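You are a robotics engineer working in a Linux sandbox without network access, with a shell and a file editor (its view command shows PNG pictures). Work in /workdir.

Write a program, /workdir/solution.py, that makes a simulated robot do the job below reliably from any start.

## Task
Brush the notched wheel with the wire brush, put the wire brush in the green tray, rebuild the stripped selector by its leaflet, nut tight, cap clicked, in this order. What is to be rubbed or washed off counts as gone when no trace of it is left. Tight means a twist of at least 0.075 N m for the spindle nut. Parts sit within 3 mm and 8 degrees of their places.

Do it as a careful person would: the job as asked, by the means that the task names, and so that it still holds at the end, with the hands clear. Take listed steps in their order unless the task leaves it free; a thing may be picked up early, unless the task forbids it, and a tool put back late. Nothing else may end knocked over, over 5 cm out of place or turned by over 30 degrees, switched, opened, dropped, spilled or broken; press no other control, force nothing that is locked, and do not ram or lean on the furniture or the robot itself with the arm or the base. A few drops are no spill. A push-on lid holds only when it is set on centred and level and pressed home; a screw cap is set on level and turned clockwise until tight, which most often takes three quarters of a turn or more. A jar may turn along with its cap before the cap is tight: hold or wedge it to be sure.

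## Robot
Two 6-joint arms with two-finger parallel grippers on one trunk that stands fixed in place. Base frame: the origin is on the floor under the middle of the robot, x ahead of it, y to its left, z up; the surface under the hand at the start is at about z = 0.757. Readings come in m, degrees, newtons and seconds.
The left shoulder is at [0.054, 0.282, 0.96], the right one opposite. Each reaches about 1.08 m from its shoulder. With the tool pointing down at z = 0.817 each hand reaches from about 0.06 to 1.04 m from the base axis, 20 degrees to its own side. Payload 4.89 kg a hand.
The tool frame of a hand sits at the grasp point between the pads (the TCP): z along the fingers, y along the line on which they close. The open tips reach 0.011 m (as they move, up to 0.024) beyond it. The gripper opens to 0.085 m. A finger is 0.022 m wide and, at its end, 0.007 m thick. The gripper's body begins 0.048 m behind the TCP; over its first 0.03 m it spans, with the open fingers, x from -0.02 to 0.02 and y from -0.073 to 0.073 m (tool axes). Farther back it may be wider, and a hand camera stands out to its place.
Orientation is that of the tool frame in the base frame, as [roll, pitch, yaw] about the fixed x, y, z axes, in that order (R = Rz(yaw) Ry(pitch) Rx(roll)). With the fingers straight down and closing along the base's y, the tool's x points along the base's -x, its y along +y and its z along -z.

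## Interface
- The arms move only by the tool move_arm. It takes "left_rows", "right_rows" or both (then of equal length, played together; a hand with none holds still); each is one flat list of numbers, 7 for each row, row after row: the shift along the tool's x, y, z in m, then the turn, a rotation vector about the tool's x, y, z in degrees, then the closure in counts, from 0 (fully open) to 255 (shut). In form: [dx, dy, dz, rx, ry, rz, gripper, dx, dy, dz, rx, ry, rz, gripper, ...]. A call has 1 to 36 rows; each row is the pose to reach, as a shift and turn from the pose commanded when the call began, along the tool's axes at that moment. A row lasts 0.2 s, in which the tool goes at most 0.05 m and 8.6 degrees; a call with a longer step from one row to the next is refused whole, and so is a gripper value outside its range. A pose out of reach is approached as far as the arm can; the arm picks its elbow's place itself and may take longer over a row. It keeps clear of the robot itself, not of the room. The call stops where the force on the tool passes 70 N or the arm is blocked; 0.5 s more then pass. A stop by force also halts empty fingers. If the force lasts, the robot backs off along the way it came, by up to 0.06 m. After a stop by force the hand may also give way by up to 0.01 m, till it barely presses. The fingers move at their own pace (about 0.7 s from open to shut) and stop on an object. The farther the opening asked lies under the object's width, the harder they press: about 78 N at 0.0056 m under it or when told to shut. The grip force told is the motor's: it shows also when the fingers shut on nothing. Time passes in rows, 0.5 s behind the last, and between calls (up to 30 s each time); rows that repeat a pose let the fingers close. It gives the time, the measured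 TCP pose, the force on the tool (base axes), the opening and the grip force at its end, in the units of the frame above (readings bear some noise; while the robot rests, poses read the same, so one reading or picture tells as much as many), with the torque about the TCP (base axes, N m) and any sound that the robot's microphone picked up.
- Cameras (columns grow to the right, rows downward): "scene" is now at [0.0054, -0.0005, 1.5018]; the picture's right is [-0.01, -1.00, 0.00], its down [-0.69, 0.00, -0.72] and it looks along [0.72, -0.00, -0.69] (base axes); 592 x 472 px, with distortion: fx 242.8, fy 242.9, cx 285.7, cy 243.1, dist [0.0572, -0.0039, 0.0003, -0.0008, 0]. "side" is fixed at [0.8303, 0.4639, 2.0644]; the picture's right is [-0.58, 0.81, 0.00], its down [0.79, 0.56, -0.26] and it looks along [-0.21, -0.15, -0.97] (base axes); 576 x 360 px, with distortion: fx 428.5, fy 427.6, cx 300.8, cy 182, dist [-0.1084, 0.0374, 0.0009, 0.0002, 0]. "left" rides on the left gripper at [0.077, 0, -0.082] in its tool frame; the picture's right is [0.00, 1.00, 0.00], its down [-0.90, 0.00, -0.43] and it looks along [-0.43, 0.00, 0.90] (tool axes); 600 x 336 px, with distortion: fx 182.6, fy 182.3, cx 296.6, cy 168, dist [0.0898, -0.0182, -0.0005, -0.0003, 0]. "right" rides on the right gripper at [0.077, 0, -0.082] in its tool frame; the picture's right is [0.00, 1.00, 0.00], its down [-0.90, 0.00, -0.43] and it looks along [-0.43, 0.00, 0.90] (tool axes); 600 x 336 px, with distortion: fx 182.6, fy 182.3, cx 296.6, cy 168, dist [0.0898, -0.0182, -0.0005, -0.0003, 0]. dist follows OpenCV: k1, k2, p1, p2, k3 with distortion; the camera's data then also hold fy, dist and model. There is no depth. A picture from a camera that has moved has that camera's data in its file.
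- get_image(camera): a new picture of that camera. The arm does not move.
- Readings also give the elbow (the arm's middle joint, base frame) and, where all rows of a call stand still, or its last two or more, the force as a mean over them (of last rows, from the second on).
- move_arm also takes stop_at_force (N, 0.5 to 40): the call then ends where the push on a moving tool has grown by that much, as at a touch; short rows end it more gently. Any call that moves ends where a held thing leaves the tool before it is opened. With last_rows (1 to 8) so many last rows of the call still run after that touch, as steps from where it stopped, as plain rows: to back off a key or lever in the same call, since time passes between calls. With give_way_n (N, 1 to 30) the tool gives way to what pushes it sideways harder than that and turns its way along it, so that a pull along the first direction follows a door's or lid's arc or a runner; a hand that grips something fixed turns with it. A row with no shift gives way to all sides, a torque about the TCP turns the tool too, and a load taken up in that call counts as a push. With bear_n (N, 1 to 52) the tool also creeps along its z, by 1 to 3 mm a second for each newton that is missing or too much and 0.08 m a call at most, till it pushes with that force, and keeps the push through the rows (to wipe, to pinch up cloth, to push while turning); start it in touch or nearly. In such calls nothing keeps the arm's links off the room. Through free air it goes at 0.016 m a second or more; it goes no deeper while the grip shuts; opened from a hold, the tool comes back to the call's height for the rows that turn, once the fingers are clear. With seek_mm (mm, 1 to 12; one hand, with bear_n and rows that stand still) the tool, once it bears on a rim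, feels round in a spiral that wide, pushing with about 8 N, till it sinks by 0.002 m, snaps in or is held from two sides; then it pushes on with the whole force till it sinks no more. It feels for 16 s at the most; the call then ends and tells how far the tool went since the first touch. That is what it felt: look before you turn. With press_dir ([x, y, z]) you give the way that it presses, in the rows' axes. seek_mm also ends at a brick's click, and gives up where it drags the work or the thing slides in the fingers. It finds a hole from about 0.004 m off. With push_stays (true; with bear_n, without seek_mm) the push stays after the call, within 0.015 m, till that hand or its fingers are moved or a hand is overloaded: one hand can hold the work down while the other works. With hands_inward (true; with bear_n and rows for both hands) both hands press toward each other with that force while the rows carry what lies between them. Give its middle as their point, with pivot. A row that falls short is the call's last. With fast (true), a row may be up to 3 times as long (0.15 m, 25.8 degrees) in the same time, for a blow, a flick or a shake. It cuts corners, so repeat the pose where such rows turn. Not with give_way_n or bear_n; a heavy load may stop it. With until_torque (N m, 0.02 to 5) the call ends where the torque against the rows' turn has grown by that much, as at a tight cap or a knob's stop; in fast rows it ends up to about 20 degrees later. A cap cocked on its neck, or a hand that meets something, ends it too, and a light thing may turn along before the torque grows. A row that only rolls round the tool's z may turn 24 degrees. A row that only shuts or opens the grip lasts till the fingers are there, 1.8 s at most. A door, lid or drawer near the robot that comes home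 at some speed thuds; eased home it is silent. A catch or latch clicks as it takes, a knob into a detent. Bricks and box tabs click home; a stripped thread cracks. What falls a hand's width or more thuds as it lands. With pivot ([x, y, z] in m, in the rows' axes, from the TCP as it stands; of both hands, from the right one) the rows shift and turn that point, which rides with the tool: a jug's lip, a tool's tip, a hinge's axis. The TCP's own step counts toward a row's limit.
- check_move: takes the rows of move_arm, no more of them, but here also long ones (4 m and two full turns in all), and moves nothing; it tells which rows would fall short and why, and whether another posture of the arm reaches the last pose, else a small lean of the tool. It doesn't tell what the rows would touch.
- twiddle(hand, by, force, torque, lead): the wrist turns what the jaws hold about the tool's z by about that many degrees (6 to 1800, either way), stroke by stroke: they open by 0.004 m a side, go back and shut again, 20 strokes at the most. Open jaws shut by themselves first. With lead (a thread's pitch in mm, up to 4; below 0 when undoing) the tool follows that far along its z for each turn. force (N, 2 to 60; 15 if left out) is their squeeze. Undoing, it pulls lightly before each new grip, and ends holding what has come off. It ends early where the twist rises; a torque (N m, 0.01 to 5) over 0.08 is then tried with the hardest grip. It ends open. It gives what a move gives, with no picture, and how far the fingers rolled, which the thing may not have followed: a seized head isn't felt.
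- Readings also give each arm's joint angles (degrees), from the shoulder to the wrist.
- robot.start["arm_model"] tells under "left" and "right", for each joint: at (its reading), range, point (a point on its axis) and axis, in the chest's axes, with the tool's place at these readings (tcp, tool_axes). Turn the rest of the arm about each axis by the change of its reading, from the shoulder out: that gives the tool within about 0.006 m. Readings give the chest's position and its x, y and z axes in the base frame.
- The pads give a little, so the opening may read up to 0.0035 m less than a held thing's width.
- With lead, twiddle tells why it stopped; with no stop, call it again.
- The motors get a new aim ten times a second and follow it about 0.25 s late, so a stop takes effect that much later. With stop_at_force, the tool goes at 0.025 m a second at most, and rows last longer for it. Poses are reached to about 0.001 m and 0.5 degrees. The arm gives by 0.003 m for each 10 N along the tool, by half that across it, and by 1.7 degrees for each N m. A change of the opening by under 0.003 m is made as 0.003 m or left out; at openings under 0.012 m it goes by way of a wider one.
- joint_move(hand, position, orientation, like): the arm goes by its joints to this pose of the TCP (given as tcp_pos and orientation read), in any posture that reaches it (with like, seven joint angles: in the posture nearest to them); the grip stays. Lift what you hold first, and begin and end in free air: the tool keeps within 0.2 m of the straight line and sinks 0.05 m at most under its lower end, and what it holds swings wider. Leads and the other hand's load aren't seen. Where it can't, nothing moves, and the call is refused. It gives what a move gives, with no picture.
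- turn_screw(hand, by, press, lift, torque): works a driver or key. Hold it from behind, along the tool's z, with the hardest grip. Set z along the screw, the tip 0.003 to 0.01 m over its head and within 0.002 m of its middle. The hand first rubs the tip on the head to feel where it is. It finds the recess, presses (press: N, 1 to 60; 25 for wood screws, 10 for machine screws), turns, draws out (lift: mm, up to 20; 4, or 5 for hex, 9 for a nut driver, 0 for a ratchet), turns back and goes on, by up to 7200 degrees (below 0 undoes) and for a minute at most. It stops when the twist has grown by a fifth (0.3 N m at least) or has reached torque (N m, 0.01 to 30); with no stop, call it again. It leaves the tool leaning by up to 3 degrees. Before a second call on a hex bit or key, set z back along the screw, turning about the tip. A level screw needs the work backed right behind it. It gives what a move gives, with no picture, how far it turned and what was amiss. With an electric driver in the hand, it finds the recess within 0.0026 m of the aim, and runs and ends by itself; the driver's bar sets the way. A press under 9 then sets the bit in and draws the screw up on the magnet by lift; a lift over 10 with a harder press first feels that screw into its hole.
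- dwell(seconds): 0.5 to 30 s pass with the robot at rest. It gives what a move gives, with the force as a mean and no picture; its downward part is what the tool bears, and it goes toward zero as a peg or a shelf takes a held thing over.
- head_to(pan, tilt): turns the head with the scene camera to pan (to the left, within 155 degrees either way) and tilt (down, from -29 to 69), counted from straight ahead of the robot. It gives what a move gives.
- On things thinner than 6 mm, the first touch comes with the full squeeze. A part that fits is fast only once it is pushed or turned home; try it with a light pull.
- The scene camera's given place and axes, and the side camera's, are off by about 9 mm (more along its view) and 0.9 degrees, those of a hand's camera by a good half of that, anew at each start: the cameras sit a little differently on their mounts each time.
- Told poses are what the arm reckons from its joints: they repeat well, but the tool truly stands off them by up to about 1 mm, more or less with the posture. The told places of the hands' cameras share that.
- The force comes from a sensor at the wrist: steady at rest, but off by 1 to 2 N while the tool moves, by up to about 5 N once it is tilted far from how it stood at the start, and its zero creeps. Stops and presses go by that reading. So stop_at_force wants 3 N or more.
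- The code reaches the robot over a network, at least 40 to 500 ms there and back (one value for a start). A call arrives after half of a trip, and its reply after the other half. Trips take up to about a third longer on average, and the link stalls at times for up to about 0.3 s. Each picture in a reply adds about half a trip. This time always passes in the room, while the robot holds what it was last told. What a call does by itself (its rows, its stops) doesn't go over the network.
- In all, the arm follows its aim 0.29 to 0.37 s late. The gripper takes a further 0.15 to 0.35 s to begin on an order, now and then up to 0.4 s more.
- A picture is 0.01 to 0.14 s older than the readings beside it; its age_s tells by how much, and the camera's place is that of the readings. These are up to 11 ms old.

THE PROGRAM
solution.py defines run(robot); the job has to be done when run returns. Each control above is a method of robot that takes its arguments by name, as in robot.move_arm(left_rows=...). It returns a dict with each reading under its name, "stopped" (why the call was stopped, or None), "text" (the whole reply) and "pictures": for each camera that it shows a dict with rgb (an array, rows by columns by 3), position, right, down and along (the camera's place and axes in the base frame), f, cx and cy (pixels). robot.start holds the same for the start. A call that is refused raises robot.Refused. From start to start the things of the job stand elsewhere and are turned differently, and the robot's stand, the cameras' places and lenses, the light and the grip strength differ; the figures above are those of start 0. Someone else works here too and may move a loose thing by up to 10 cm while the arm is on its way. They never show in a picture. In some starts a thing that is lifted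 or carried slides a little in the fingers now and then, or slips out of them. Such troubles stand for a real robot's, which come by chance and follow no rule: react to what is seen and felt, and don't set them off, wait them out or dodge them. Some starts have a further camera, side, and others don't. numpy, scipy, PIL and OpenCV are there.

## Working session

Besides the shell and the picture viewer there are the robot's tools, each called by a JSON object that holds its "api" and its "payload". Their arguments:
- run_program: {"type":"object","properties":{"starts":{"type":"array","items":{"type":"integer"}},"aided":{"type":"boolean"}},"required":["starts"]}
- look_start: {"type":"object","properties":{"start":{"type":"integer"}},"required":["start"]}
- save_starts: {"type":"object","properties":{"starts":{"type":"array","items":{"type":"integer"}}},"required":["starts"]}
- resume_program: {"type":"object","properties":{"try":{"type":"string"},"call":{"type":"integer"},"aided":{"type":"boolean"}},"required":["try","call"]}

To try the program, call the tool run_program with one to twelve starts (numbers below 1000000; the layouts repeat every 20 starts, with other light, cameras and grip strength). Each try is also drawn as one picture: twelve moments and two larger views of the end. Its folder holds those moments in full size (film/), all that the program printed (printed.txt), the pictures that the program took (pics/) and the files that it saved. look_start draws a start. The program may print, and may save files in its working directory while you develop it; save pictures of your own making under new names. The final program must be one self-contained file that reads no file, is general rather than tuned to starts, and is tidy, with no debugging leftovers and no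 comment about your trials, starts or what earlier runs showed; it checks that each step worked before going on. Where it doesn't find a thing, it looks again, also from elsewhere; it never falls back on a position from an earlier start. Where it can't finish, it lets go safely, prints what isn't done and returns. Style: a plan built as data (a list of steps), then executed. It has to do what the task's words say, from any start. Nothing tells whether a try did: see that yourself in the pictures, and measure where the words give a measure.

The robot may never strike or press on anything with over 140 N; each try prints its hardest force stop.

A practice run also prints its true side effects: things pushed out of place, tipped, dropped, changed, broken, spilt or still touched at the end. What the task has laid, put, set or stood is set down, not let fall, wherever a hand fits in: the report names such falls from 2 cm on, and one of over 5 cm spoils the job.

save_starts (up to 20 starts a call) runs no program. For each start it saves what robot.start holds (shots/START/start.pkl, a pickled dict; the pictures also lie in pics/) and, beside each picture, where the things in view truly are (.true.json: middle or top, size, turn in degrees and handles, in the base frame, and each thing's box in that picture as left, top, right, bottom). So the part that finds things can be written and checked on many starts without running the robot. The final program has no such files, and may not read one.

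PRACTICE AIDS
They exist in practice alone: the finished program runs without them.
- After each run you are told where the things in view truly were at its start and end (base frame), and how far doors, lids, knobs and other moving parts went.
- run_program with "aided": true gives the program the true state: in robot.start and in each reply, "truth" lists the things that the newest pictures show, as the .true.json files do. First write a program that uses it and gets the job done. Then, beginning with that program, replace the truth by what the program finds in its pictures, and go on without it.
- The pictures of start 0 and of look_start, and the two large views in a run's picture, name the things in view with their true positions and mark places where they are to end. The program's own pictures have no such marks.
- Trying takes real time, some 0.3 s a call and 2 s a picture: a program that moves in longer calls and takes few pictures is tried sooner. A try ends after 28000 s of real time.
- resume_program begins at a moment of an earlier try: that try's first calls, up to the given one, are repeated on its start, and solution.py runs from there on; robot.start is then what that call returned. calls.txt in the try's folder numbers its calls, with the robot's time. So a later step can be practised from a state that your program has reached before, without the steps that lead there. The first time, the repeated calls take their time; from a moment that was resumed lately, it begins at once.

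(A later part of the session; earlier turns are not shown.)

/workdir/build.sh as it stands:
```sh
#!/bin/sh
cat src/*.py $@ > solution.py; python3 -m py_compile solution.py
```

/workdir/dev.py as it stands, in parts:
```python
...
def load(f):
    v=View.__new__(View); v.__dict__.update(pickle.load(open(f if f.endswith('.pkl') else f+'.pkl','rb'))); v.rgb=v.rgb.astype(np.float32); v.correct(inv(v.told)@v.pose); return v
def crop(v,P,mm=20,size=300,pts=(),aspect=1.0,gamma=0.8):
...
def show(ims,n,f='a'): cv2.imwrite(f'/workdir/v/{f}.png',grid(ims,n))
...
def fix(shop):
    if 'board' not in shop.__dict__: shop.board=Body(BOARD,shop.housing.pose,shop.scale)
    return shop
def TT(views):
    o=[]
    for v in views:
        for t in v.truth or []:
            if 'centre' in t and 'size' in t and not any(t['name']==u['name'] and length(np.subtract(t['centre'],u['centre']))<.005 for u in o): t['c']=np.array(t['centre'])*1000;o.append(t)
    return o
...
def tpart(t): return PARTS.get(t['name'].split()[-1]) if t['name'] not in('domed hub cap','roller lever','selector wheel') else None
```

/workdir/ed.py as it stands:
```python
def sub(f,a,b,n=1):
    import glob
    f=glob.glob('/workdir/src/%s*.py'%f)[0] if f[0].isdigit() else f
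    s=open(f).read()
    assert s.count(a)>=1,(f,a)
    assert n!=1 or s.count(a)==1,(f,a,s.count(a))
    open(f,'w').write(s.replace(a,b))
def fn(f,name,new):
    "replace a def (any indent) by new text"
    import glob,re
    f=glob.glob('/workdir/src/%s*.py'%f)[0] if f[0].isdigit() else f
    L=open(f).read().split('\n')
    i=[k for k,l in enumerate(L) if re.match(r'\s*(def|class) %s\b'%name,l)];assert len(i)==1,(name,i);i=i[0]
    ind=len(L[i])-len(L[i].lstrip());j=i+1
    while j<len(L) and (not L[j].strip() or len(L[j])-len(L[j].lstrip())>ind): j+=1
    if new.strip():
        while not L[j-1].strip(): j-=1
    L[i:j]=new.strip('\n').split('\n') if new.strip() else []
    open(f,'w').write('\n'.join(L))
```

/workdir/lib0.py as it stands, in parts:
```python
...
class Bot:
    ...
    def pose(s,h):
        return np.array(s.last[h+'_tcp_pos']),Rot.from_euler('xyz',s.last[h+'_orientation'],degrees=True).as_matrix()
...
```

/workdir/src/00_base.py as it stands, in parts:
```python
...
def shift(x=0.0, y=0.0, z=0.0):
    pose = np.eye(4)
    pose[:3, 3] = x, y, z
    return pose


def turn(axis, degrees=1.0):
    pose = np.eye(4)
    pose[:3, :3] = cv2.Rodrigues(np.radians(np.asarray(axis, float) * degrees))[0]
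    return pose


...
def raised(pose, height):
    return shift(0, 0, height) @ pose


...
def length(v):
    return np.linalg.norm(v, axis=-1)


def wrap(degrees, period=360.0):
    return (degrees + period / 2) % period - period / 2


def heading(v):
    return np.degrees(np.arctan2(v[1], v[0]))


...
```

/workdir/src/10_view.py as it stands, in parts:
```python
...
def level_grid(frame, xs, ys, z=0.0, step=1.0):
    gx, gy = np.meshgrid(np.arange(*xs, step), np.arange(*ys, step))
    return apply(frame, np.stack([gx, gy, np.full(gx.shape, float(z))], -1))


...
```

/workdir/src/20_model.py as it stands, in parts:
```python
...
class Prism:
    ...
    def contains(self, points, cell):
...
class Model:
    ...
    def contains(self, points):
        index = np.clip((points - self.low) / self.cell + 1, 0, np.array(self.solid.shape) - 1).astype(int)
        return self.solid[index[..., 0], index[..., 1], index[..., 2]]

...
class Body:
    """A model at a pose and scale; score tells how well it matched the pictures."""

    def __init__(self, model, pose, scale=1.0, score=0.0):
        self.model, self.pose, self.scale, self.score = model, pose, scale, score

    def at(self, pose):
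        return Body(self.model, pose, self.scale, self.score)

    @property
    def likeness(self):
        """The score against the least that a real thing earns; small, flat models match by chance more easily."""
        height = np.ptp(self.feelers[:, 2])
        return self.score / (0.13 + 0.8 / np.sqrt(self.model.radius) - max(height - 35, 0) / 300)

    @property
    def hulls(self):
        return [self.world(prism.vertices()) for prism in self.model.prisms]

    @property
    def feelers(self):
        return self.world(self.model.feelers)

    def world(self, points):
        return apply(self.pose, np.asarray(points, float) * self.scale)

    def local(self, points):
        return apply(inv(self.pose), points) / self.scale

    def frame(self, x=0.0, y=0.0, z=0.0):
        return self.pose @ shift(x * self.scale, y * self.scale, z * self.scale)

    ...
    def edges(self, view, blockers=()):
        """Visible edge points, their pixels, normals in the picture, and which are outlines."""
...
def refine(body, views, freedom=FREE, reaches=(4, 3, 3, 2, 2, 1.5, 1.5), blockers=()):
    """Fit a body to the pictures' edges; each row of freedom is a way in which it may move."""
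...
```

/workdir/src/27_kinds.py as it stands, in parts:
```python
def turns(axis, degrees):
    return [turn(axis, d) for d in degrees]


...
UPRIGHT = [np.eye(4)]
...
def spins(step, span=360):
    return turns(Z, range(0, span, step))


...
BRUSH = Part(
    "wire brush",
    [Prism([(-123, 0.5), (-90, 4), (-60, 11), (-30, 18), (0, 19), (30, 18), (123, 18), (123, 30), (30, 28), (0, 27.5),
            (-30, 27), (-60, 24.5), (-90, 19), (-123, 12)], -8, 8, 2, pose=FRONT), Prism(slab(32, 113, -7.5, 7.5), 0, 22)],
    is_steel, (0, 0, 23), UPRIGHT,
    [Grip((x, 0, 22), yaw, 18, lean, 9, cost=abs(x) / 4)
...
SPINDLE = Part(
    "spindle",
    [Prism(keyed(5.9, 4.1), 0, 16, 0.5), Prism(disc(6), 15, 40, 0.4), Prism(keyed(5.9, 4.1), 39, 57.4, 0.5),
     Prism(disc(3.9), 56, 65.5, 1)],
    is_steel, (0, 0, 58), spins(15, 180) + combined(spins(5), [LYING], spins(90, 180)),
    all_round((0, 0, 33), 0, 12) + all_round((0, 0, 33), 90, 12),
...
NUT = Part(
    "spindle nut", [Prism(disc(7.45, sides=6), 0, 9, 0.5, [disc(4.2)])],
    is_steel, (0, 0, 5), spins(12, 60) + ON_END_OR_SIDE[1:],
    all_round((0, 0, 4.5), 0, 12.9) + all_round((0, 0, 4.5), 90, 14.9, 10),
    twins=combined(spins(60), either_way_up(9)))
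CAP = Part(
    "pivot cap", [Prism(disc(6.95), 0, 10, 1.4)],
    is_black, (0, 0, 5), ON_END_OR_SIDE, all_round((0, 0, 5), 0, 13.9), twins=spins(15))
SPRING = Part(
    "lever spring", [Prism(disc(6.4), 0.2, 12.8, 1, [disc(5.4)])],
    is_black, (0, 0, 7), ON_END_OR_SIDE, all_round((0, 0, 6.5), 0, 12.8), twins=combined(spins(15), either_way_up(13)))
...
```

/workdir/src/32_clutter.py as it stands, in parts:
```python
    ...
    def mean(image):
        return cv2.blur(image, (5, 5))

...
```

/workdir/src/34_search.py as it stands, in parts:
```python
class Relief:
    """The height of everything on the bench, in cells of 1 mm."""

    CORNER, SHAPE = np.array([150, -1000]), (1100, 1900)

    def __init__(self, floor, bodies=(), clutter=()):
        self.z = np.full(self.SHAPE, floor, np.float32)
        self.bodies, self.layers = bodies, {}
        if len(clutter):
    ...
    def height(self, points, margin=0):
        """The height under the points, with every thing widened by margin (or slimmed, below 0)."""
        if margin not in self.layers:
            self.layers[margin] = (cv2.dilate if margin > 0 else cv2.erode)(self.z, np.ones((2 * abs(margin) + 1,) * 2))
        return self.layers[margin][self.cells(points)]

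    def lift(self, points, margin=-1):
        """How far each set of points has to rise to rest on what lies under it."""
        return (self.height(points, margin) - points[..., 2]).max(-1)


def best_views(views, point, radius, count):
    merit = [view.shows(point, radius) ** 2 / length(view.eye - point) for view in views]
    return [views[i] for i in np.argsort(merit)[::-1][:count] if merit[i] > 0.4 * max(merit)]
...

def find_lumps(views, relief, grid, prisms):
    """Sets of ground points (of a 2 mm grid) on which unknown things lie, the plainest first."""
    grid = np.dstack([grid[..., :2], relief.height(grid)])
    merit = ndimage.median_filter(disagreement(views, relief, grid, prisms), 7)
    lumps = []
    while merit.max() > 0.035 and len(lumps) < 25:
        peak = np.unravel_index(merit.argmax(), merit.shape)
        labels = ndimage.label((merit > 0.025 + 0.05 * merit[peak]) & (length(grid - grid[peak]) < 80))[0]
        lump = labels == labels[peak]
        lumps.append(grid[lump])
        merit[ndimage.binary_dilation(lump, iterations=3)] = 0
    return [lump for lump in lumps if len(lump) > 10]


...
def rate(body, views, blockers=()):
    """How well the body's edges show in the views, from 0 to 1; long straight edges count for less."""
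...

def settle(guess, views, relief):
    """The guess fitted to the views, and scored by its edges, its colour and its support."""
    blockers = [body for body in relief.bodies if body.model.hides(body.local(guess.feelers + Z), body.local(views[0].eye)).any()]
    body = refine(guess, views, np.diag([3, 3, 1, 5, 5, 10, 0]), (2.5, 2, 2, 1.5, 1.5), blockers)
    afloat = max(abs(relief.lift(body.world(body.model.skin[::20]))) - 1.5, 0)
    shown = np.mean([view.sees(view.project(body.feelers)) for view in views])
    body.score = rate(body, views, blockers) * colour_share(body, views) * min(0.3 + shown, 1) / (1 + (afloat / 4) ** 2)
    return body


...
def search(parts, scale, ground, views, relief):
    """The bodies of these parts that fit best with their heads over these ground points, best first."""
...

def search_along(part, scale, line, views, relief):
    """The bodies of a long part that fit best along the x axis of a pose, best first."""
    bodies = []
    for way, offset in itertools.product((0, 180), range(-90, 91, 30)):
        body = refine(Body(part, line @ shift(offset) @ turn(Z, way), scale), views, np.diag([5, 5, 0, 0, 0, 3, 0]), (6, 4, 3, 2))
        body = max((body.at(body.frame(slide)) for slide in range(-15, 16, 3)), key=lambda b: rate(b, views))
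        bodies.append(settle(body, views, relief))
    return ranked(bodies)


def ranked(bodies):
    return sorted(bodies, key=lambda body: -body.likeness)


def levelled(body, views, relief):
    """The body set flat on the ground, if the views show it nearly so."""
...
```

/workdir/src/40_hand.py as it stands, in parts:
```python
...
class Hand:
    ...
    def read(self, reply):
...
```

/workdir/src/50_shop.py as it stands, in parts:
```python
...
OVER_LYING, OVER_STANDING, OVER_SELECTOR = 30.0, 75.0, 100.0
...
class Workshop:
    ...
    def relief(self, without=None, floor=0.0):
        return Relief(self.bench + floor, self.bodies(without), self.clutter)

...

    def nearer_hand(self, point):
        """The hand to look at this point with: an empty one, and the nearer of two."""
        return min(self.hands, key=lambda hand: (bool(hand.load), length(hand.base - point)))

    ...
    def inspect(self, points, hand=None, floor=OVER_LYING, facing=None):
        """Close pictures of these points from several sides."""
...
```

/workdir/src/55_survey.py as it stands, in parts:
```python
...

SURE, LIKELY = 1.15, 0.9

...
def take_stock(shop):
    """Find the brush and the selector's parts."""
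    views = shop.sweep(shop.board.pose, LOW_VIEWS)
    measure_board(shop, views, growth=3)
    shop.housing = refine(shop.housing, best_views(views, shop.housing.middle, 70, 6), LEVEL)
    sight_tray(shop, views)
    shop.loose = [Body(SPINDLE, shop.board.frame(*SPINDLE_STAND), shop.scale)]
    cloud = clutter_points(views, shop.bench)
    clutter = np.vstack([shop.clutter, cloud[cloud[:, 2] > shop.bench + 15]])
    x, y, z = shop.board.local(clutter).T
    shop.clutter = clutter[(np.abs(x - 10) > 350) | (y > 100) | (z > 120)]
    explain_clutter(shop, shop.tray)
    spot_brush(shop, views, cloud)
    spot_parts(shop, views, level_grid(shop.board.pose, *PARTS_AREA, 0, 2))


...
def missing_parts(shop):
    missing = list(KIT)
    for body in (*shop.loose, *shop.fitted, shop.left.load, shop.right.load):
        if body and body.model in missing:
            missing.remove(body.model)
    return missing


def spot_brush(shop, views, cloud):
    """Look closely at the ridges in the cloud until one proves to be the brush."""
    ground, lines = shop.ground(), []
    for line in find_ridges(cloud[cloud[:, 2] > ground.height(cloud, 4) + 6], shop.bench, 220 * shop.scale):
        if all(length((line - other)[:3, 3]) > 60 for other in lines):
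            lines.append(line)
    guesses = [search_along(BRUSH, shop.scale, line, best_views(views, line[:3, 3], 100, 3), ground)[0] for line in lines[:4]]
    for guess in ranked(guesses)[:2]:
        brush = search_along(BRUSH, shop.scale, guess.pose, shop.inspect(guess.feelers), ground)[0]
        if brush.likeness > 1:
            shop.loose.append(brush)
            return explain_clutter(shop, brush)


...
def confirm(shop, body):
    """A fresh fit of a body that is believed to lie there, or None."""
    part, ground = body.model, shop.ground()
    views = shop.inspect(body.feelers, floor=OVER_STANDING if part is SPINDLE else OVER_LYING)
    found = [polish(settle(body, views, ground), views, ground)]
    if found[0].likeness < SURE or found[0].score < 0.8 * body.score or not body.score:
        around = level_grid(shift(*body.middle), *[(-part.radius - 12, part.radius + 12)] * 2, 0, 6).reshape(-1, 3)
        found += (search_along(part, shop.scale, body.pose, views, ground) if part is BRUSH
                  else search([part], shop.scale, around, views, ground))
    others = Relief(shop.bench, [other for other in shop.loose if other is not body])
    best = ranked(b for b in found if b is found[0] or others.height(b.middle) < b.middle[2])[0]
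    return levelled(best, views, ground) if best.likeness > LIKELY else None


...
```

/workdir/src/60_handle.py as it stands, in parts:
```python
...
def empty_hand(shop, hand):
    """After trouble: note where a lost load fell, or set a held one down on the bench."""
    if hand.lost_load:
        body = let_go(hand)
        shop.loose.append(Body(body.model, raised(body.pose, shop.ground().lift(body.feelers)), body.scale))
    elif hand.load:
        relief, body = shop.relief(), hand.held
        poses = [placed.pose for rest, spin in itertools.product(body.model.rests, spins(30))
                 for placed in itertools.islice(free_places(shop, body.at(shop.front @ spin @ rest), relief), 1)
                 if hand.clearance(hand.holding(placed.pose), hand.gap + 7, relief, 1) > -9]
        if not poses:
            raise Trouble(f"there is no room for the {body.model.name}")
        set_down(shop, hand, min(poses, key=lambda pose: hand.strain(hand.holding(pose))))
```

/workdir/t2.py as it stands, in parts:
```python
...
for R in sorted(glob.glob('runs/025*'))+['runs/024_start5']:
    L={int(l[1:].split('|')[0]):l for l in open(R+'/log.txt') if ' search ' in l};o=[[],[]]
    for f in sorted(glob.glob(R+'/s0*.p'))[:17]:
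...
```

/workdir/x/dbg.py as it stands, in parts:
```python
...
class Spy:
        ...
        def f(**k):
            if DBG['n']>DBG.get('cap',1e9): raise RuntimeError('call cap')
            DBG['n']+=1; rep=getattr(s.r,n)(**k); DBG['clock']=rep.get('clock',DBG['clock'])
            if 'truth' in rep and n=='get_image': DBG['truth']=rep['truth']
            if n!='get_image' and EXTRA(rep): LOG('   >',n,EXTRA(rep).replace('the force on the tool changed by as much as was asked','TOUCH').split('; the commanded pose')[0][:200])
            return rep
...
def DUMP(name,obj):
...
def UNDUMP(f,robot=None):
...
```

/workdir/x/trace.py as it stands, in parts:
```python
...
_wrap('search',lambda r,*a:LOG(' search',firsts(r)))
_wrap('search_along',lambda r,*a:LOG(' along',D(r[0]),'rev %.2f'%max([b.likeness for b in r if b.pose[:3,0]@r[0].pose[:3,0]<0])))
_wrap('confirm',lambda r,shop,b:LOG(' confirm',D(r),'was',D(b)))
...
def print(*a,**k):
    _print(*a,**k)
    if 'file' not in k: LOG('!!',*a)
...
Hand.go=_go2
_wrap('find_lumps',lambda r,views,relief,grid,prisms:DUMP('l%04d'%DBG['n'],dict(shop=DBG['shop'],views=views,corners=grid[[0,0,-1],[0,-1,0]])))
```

```bash
cd /workdir && cat > t.py <<'E'
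from ed import *
sub('55',"SURE, LIKELY = 1.15, 0.9","SURE, LIKELY = 1.0, 0.74")
fn('55','spot_parts','''
def unknown_lumps(shop, views, grid, least):
    hulls = [hull for body in shop.bodies() for hull in body.hulls]
    return find_lumps(views, shop.ground(), grid, hulls[1:], least)


def identify(shop, lump):
    """The part that a lump looks most like from close by, or None."""
    parts = [part for part in missing_parts(shop) if len(lump) > 4 * (part.radius - 15)]
    if not parts:
        return None
    middle, ground = lump.mean(0), shop.ground()
    views = shop.inspect(0.7 * lump + 0.3 * middle + 6 * Z, floor=OVER_STANDING if SPINDLE in parts else OVER_LYING)
    close = unknown_lumps(shop, views, level_grid(shift(*middle), (-80, 80), (-80, 80), 0, 2), 0.055)
    if not any(length(other[:, None] - lump).min() < 3 for other in close):
        return None
    found = search(dict.fromkeys([*parts, NUT, CAP, SPRING]), shop.scale, lump, views, ground)
    return next((levelled(body, views, ground) for body in found if not shop.overlaps(body)), None)


def spot_parts(shop, views, grid):
    """Look closely at whatever lies on the grid until no part is missing."""
    passed, doubtful = [], []
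    while missing_parts(shop) and len(passed) < 9:
        lumps = [lump for lump in unknown_lumps(shop, views, grid, 0.035)
                 if all(length(lump.mean(0) - spot) > 12 for spot in passed)]
        if not lumps:
            break
        lump = min(lumps[:len(missing_parts(shop))], key=lambda lump: lump[0, 1])
        body = identify(shop, lump)
        if body and body.likeness > SURE and body.model in missing_parts(shop):
            shop.loose.append(body)
        else:
            passed.append(lump.mean(0))
            doubtful.append(body)
    for body in ranked(filter(None, doubtful)):
        if body.likeness > LIKELY and body.model in missing_parts(shop) and not shop.overlaps(body):
            shop.loose.append(body)
''')
sub('34',"def find_lumps(views, relief, grid, prisms):","def find_lumps(views, relief, grid, prisms, least):")
sub('34',"while merit.max() > 0.035 and","while merit.max() > least and")
sub('50','''    def nearer_hand(self, point):''','''    def overlaps(self, body, without=None):
        """Whether a body takes up the room of one that is known to lie there."""
        points = body.world(0.8 * body.model.feelers + 0.2 * body.model.mass_centre)
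        return any(length(body.middle - other.middle) < 6 or other.model.contains(other.local(points)).mean() > 0.2
                   for other in self.loose if other is not without)

    def nearer_hand(self, point):''')
sub('55','''    others = Relief(shop.bench, [other for other in shop.loose if other is not body])
    best = ranked(b for b in found if b is found[0] or others.height(b.middle) < b.middle[2])[0]
''','''    best = ranked(other for other in found if other is found[0] or not shop.overlaps(other, body))[0]
''')
sub('34',"def settle(guess, views, relief):","def settle(guess, views, relief, freedom=np.diag([3, 3, 1, 5, 5, 10, 0])):")
sub('34',"body = refine(guess, views, np.diag([3, 3, 1, 5, 5, 10, 0]), (2.5","body = refine(guess, views, freedom, (2.5")
fn('34','search_along','''
def search_along(part, scale, line, views, relief):
    """The bodies of a long part that fit best along the x axis of a level pose, best first."""
    bodies = []
    for lie in part.lies:
        for way, offset in itertools.product(spins(180), range(-90, 91, 30)):
            body = relief.rested(Body(part, line @ way @ lie @ shift(*-part.middle * scale), scale))
            body = refine(body.at(body.frame(offset)), views, np.diag([5, 5, 0, 0, 0, 3, 0]), (6, 4, 3, 2))
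            body = max((body.at(body.frame(slide)) for slide in range(-15, 16, 3)), key=lambda b: rate(b, views))
            bodies.append(settle(body, views, relief, np.diag([3, 3, 0.5, 0, 0, 5, 0])))
        if ranked(bodies)[0].likeness > SURE:
            break
    return ranked(bodies)
''')
sub('34','''        return (self.height(points, margin) - points[..., 2]).max(-1)
''','''        return (self.height(points, margin) - points[..., 2]).max(-1)

    def rested(self, body):
        return body.at(raised(body.pose, self.lift(body.feelers)))
''')
sub('55',"SURE, LIKELY = 1.0, 0.74\n\n\n","")
sub('34',"class Relief:","SURE, LIKELY = 1.0, 0.74\n\n\nclass Relief:")
sub('20','''    @property
    def foot(self):''','''    @property
    def line(self):
        """The level pose at the body's middle that heads along its x."""
        return shift(*self.middle) @ turn(Z, heading(self.pose[:3, 0]))

    @property
    def foot(self):''')
sub('55',"shop.scale, guess.pose, shop.inspect","shop.scale, guess.line, shop.inspect")
sub('55',"if brush.likeness > 1:","if brush.likeness > SURE:")
sub('55',"search_along(part, shop.scale, body.pose,","search_along(part, shop.scale, body.line,")
sub('27',"is_steel, (0, 0, 23), UPRIGHT,","is_steel, (0, 0, 23), turns(X, (0, 90, -90)),")
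sub('60',"shop.loose.append(Body(body.model, raised(body.pose, shop.ground().lift(body.feelers)), body.scale))","shop.loose.append(shop.ground().rested(Body(body.model, body.pose, body.scale)))")
sub('x/trace.py',"lambda r,views,relief,grid,prisms:DUMP(","lambda r,views,relief,grid,prisms,least:least<.05 and not getattr(views[0],'dumped',0) and not setattr(views[0],'dumped',1) and DUMP(")
E
python3 t.py; cat > t.py <<'E'
exec(open('dev.py').read())
for s in (16,19,3,8,10,17):
    R='runs/025_start%d'%s
    shop=fix(UNDUMP(glob.glob(R+'/c_2*.p')[0]))
    n=[int(l[1:].split('|')[0]) for l in open(R+'/log.txt') if ' along ' in l][-1]
    views=[load(f) for f in sorted(glob.glob(R+'/p0*.pkl')) if int(f[-8:-4])<=n][-4:]
    T=TT(views);t=[t for t in T if tpart(t) is BRUSH][0]
    b=[b for b in shop.loose if b.model is BRUSH][0];t0=time.time()
    r=search_along(BRUSH,shop.scale,b.line,views,shop.ground());b=r[0]
    print(s,'L%.2f'%b.likeness,'rev %.2f'%max([x.likeness for x in r if x.pose[:3,0]@b.pose[:3,0]<0]),(t['c']-b.middle)@b.pose[:3,:3],'%.1f'%wrap(t['yaw']-heading(b.pose[:3,0])),'%.1fs'%(time.time()-t0),[int(length(v.eye-b.middle)) for v in views])
    if s==8: show([crop(v,b.middle,140,600,[b.edges(v)[0]],aspect=.6) for v in views],2)
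E
python3 t.py
```

```text
16 L2.18 rev 1.24 [-0.06 -0.28  0.42] 0.7 2.6s [252, 263, 221, 192]
19 L1.47 rev 0.93 [0.84 1.81 1.56] 0.6 2.3s [263, 279, 260, 237]
3 L2.17 rev 1.46 [-0.58  0.5  -0.37] -0.2 2.1s [218, 265, 251, 211]
8 L2.04 rev 1.22 [-0.06  0.82  1.  ] 0.1 2.1s [258, 274, 256, 196]
10 L1.74 rev 1.03 [-1.52  1.05  0.97] 0.5 2.2s [258, 269, 257, 214]
17 L2.21 rev 1.13 [-0.15  0.01 -0.85] 0.4 2.4s [257, 272, 274, 223]
```

View /workdir/v/a.png

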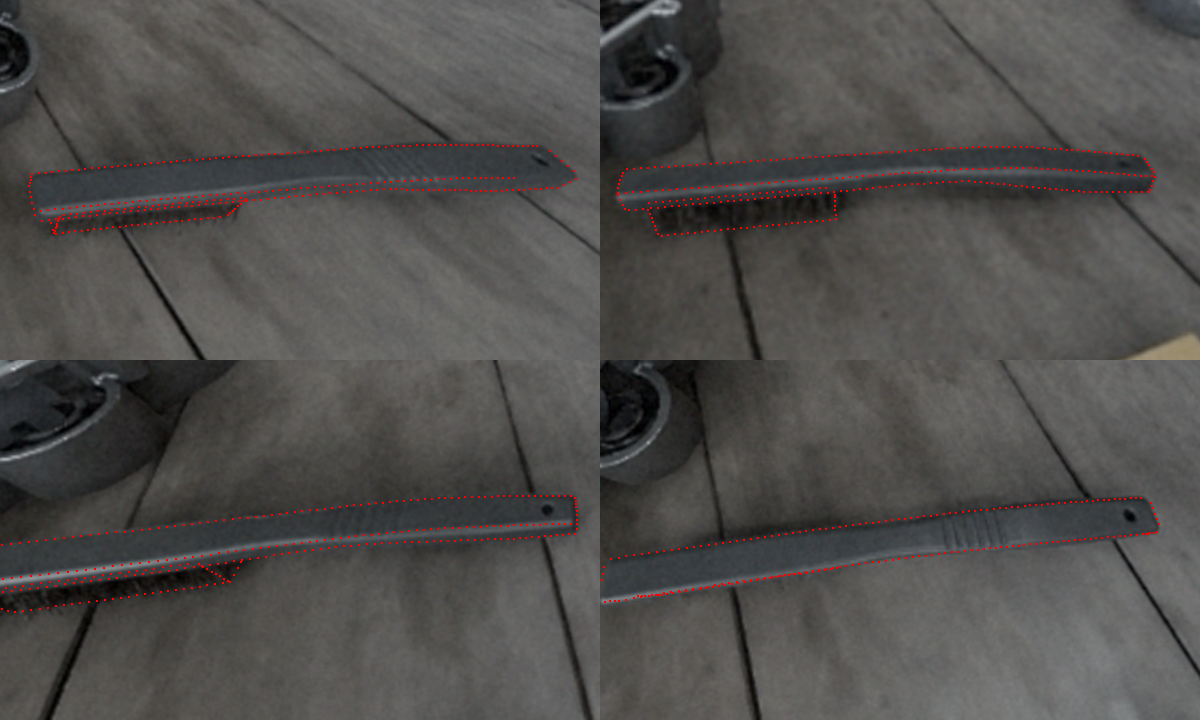

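```bash
cd /workdir && cat > t.py <<'E'
from ed import *
sub('34',"def settle(guess, views, relief, freedom=np.diag([3, 3, 1, 5, 5, 10, 0])):","def settle(guess, views, relief):")
sub('34',"body = refine(guess, views, freedom, (2.5","freedom = np.diag([3, 3, 0.5, 0, 0, 5, 0] if guess.model.radius > 60 else [3, 3, 1, 5, 5, 10, 0])\n    body = refine(guess, views, freedom, (2.5")
sub('34',"settle(body, views, relief, np.diag([3, 3, 0.5, 0, 0, 5, 0]))","settle(body, views, relief)")
sub('34','"""The guess fitted to the views, and scored by its edges, its colour and its support."""','"""The guess fitted to the views (large things stay level), and scored by its edges, colour and support."""')
E
python3 t.py; echo '{"cap":260}' > cfg.json; ./build.sh x/dbg.py x/trace.py
```

```text
(no output)
```

{"api": "run_program", "payload": {"starts": [0,1,3,16,19], "aided": true}}

```text
start 0: the program ran to its end; ended at 605 s after 335 calls; force stops 0; side effects: none; picture: runs/026_start0/film.png
truly, at the start (base frame, m): wire brush middle [0.933, -0.044, 0.772], turned 99.0 degrees; notched wheel middle [0.73, 0.054, 0.783], turned 92.0 degrees; green tray top [0.682, -0.328, 0.761], turned -81.0 degrees; shift arm middle [0.591, 0.217, 0.776], turned 29.0 degrees; selector spindle middle [0.74, -0.026, 0.799], turned -88.0 degrees; lever spring middle [0.659, 0.444, 0.773], turned 132.0 degrees; detent lever middle [0.75, 0.412, 0.772], turned -177.0 degrees; brass shoe middle [0.598, 0.114, 0.771], turned 14.0 degrees; cable adjuster middle [0.63, -0.026, 0.772], turned 2.0 degrees; cable adjuster middle [0.632, -0.09, 0.772], turned 2.0 degrees; spindle nut middle [0.658, 0.345, 0.771], turned 174.0 degrees; black pivot cap middle [0.731, 0.367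, 0.771], turned 23.0 degrees; selector housing middle [0.723, 0.183, 0.811], turned -88.0 degrees; selector parts board middle [0.677, 0.171, 0.771], turned -88.0 degrees; green tray middle [0.682, -0.328, 0.764], turned -81.0 degrees; selector wheel middle [0.936, 0.402, 0.803], turned to 0.0 degrees (shut -36.0, open 36.0)
truly, at the end (base frame, m): wire brush middle [0.933, -0.044, 0.772], turned 99.0 degrees; notched wheel middle [0.73, 0.054, 0.783], turned 92.0 degrees; green tray top [0.682, -0.328, 0.761], turned -81.0 degrees; shift arm middle [0.591, 0.217, 0.776], turned 29.0 degrees; selector spindle middle [0.74, -0.026, 0.799], turned -88.0 degrees; detent lever middle [0.75, 0.412, 0.772], turned -177.0 degrees; brass shoe middle [0.598, 0.114, 0.771], turned 14.0 degrees; cable adjuster middle [0.67, -0.102, 0.772], turned 0.0 degrees; cable adjuster middle [0.632, -0.09, 0.772], turned 2.0 degrees; spindle nut middle [0.658, 0.345, 0.771], turned 174.0 degrees; black pivot cap middle [0.731, 0.367, 0.771], turned 23.0 degrees; piston middle [0.615, -0.541, 0.787], turned -58.0 degrees; stator plate middle [0.603, -0.627, 0.767], turned -78.0 degrees
truly, parts that move: selector wheel turns from -36 (shut) to 36 (open) degrees: 0 at the start, 0 to 0 on the way, 0 at the end; roller lever turns from 0 (shut) to 18 (open) degrees: 0 at the start, 0 to 0 on the way, 0 at the end; degreaser spray trigger turns from 0 (shut) to 20 (open) degrees: -0 at the start, -0 to -0 on the way, -0 at the end; lever roller turns from 0 (shut) to 360 (open) degrees: 0.1 at the start, 0.1 to 0.1 on the way, 0.1 at the end
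brush the notched wheel: no hand can get at the notched wheel
brush the notched wheel: no hand can get at the notched wheel
brush the notched wheel: no hand can get at the notched wheel
brush the notched wheel: no hand can get at the notched wheel
brush the notched wheel: no hand can get at the notched wheel

start 1: the program ran to its end; ended at 818 s after 385 calls; force stops 0; side effects: none; picture: runs/026_start1/film.png
truly, at the start (base frame, m): wire brush middle [0.915, -0.22, 0.78], turned 59.0 degrees; notched wheel middle [0.773, -0.078, 0.791], turned 81.0 degrees; green tray top [0.685, -0.463, 0.769], turned -92.0 degrees; shift arm middle [0.643, -0.042, 0.783], turned -79.0 degrees; selector spindle middle [0.767, -0.157, 0.806], turned -99.0 degrees; lever spring middle [0.873, 0.13, 0.772], turned 13.0 degrees; detent lever middle [0.79, 0.376, 0.771], turned 3.0 degrees; brass shoe middle [0.702, 0.086, 0.779], turned -58.0 degrees; cable adjuster middle [0.661, -0.135, 0.78], turned -9.0 degrees; cable adjuster middle [0.651, -0.198, 0.78], turned -9.0 degrees; spindle nut middle [0.832, 0.187, 0.779], turned 10.0 degrees; black pivot cap middle [0.795, 0.25, 0.779], turned -45.0 degrees; green tray middle [0.685, -0.463, 0.772], turned -92.0 degrees; selector parts board middle [0.745, 0.046, 0.779], turned -99.0 degrees; selector housing middle [0.791, 0.048, 0.818], turned -99.0 degrees; piston middle [0.545, -0.641, 0.794], turned -69.0 degrees
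truly, at the end (base frame, m): wire brush middle [0.542, -0.239, 0.775], turned -19.0 degrees; notched wheel middle [0.533, -0.002, 0.774], turned 12.0 degrees; green tray top [0.685, -0.463, 0.769], turned -92.0 degrees; shift arm middle [0.643, -0.042, 0.783], turned -79.0 degrees; selector spindle middle [0.767, -0.157, 0.806], turned -99.0 degrees; detent lever middle [0.79, 0.376, 0.771], turned 3.0 degrees; brass shoe middle [0.702, 0.086, 0.779], turned -58.0 degrees; cable adjuster middle [0.661, -0.135, 0.78], turned -9.0 degrees; cable adjuster middle [0.651, -0.198, 0.78], turned -9.0 degrees; spindle nut middle [0.832, 0.187, 0.779], turned 10.0 degrees; black pivot cap middle [0.795, 0.25, 0.779], turned -45.0 degrees; piston middle [0.545, -0.641, 0.794], turned -69.0 degrees; stator plate middle [0.517, -0.723, 0.775], turned -89.0 degrees; green tray middle [0.685, -0.463, 0.772], turned -92.0 degrees
truly, parts that move: roller lever turns from 0 (shut) to 18 (open) degrees: 0.1 at the start, 0.1 to 0.1 on the way, 0.1 at the end; selector wheel turns from -36 (shut) to 36 (open) degrees: 0 at the start, 0 to 0 on the way, 0 at the end; lever roller turns from 0 (shut) to 360 (open) degrees: 0.2 at the start, 0.2 to 0.2 on the way, 0.2 at the end
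brush the notched wheel: the wire brush slipped from the fingers
brush the notched wheel: the notched wheel slipped from the fingers
brush the notched wheel: the fingers missed the wire brush
brush the notched wheel: the fingers missed the wire brush
brush the notched wheel: the fingers missed the wire brush

start 3: the program ran to its end; ended at 1947 s after 862 calls; force stops 0; side effects: none; picture: runs/026_start3/film.png
truly, at the start (base frame, m): wire brush middle [0.928, -0.037, 0.771], turned 17.0 degrees; notched wheel middle [0.735, 0.131, 0.782], turned 90.0 degrees; green tray top [0.693, -0.242, 0.761], turned -77.0 degrees; shift arm middle [0.583, 0.364, 0.769], turned -173.0 degrees; selector spindle middle [0.742, 0.055, 0.797], turned -90.0 degrees; lever spring middle [0.797, 0.45, 0.764], turned -85.0 degrees; detent lever middle [0.581, 0.241, 0.765], turned -160.0 degrees; brass shoe middle [0.63, 0.26, 0.771], turned 89.0 degrees; cable adjuster middle [0.638, 0.06, 0.771], turned 0.0 degrees; cable adjuster middle [0.637, -0.001, 0.771], turned 0.0 degrees; spindle nut middle [0.671, 0.335, 0.77], turned 129.0 degrees; black pivot cap middle [0.691, 0.421, 0.771], turned -155.0 degrees; green tray middle [0.693, -0.242, 0.764], turned -77.0 degrees; selector parts board middle [0.69, 0.245, 0.771], turned -90.0 degrees; selector housing middle [0.734, 0.254, 0.809], turned -90.0 degrees; piston middle [0.599, -0.465, 0.787], turned -60.0 degrees
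truly, at the end (base frame, m): wire brush middle [0.693, -0.241, 0.775], turned -77.0 degrees; notched wheel middle [0.733, 0.254, 0.836], turned -91.0 degrees; green tray top [0.693, -0.242, 0.761], turned -77.0 degrees; shift arm middle [0.713, 0.255, 0.799], turned -93.0 degrees; detent lever middle [0.511, -0.001, 0.765], turned -112.0 degrees; brass shoe middle [0.63, 0.26, 0.771], turned 89.0 degrees; cable adjuster middle [0.638, 0.06, 0.771], turned 0.0 degrees; cable adjuster middle [0.638, -0.001, 0.771], turned 0.0 degrees; selector parts board middle [0.69, 0.245, 0.771], turned -90.0 degrees; green tray middle [0.693, -0.242, 0.764], turned -77.0 degrees; selector housing middle [0.734, 0.254, 0.809], turned -90.0 degrees; piston middle [0.599, -0.465, 0.787], turned -60.0 degrees; stator plate middle [0.584, -0.55, 0.767], turned -80.0 degrees; grease tin lid middle [0.518, -0.795, 0.805], turned -90.0 degrees
truly, parts that move: roller lever turns from 0 (shut) to 18 (open) degrees: 0 at the start, 0 to 0 on the way, 0 at the end; selector wheel turns from -36 (shut) to 36 (open) degrees: 0 at the start, 0 to 0 on the way, 0 at the end; degreaser spray trigger turns from 0 (shut) to 20 (open) degrees: -0 at the start, -0 to -0 on the way, -0 at the end; lever roller turns from 0 (shut) to 360 (open) degrees: 0 at the start, 0 to 0 on the way, 0 at the end
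put on the detent lever: the detent lever does not come to lie right
put on the detent lever: the detent lever does not come to lie right

start 16: the program ran to its end; ended at 1607 s after 830 calls; force stops 0; side effects: none; picture: runs/026_start16/film.png
truly, at the start (base frame, m): wire brush middle [0.817, -0.23, 0.777], turned 56.0 degrees; notched wheel middle [0.626, -0.053, 0.784], turned -180.0 degrees; green tray top [0.586, -0.397, 0.766], turned -83.0 degrees; shift arm middle [0.539, -0.051, 0.78], turned -33.0 degrees; selector spindle middle [0.689, -0.11, 0.803], turned -93.0 degrees; lever spring middle [0.733, 0.308, 0.777], turned 141.0 degrees; detent lever middle [0.542, 0.155, 0.768], turned 179.0 degrees; brass shoe middle [0.55, 0.362, 0.771], turned 177.0 degrees; cable adjuster middle [0.582, -0.099, 0.776], turned -3.0 degrees; cable adjuster middle [0.578, -0.162, 0.776], turned -3.0 degrees; spindle nut middle [0.686, 0.229, 0.775], turned 134.0 degrees; black pivot cap middle [0.647, 0.254, 0.776], turned 48.0 degrees; selector housing middle [0.692, 0.096, 0.815], turned -93.0 degrees; selector parts board middle [0.646, 0.089, 0.776], turned -93.0 degrees; green tray middle [0.586, -0.397, 0.769], turned -83.0 degrees; selector wheel middle [0.925, 0.294, 0.813], turned to 0.0 degrees (shut -36.0, open 36.0)
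truly, at the end (base frame, m): 
truly, parts that move: selector wheel turns from -36 (shut) to 36 (open) degrees: 0 at the start, 0 to 0 on the way, 0 at the end; roller lever turns from 0 (shut) to 18 (open) degrees: 0.1 at the start, 0.1 to 0.1 on the way, 0.1 at the end; lever roller turns from 0 (shut) to 360 (open) degrees: 0.2 at the start, 0.2 to 0.2 on the way, 0.2 at the end
brush the notched wheel: the wire brush has been moved
brush the notched wheel: the wire brush slipped from the fingers
brush the notched wheel: the wire brush has been moved
put on the notched wheel: the notched wheel slipped from the fingers
put on the detent lever: no hand can get at the detent lever
put on the detent lever: no hand can get at the detent lever
put on the detent lever: no hand can get at the detent lever
put on the detent lever: no hand can get at the detent lever
put on the detent lever: no hand can get at the detent lever

start 19: the program ran to its end; ended at 2043 s after 1099 calls; force stops 0; side effects: none; picture: runs/026_start19/film.png
truly, at the start (base frame, m): wire brush middle [0.927, 0.032, 0.765], turned 87.0 degrees; notched wheel middle [0.756, 0.165, 0.775], turned -88.0 degrees; green tray top [0.722, -0.23, 0.754], turned -94.0 degrees; shift arm middle [0.544, 0.375, 0.762], turned -154.0 degrees; selector spindle middle [0.74, 0.087, 0.79], turned -85.0 degrees; lever spring middle [0.59, 0.479, 0.765], turned -13.0 degrees; detent lever middle [0.536, 0.514, 0.755], turned -71.0 degrees; brass shoe middle [0.596, 0.514, 0.764], turned -86.0 degrees; cable adjuster middle [0.636, 0.082, 0.764], turned 5.0 degrees; cable adjuster middle [0.641, 0.02, 0.764], turned 5.0 degrees; spindle nut middle [0.642, 0.411, 0.763],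 turned 42.0 degrees; black pivot cap middle [0.682, 0.559, 0.764], turned -97.0 degrees; green tray middle [0.722, -0.23, 0.757], turned -94.0 degrees; selector housing middle [0.713, 0.284, 0.802], turned -85.0 degrees; selector parts board middle [0.67, 0.271, 0.764], turned -85.0 degrees
truly, at the end (base frame, m): wire brush middle [0.722, -0.23, 0.768], turned 85.0 degrees; notched wheel middle [0.712, 0.284, 0.83], turned -87.0 degrees; green tray top [0.722, -0.23, 0.754], turned -94.0 degrees; shift arm middle [0.692, 0.283, 0.792], turned -88.0 degrees; selector spindle middle [0.712, 0.284, 0.814], turned -87.0 degrees; lever spring middle [0.733, 0.328, 0.824], turned 29.0 degrees; detent lever middle [0.536, 0.514, 0.755], turned -71.0 degrees; brass shoe middle [0.596, 0.514, 0.764], turned -86.0 degrees; cable adjuster middle [0.636, 0.082, 0.764], turned 5.0 degrees; cable adjuster middle [0.641, 0.02, 0.764], turned 5.0 degrees; spindle nut middle [0.712, 0.284, 0.842], turned -107.0 degrees; piston middle [0.647, -0.444, 0.779], turned -55.0 degrees; stator plate middle [0.64, -0.53, 0.761], turned -75.0 degrees; grease tin lid middle [0.598, -0.78, 0.796], turned -85.0 degrees
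truly, parts that move: roller lever turns from 0 (shut) to 18 (open) degrees: 0.1 at the start, 0.1 to 0.1 on the way, 0.1 at the end; selector wheel turns from -36 (shut) to 36 (open) degrees: 0 at the start, 0 to 0 on the way, 0 at the end; degreaser spray trigger turns from 0 (shut) to 20 (open) degrees: -0 at the start, -0 to -0 on the way, -0 at the end; lever roller turns from 0 (shut) to 360 (open) degrees: 0.2 at the start, 0.2 to 0.2 on the way, 0.2 at the end
brush the notched wheel: the notched wheel slipped from the fingers
brush the notched wheel: the wire brush has been moved
brush the notched wheel: the wire brush has been moved
brush the notched wheel: the wire brush slipped from the fingers
put on the detent lever: no hand can get at the detent lever
put on the detent lever: no hand can get at the detent lever
put on the detent lever: no hand can get at the detent lever
put on the detent lever: no hand can get at the detent lever
put on the detent lever: no hand can get at the detent lever
```

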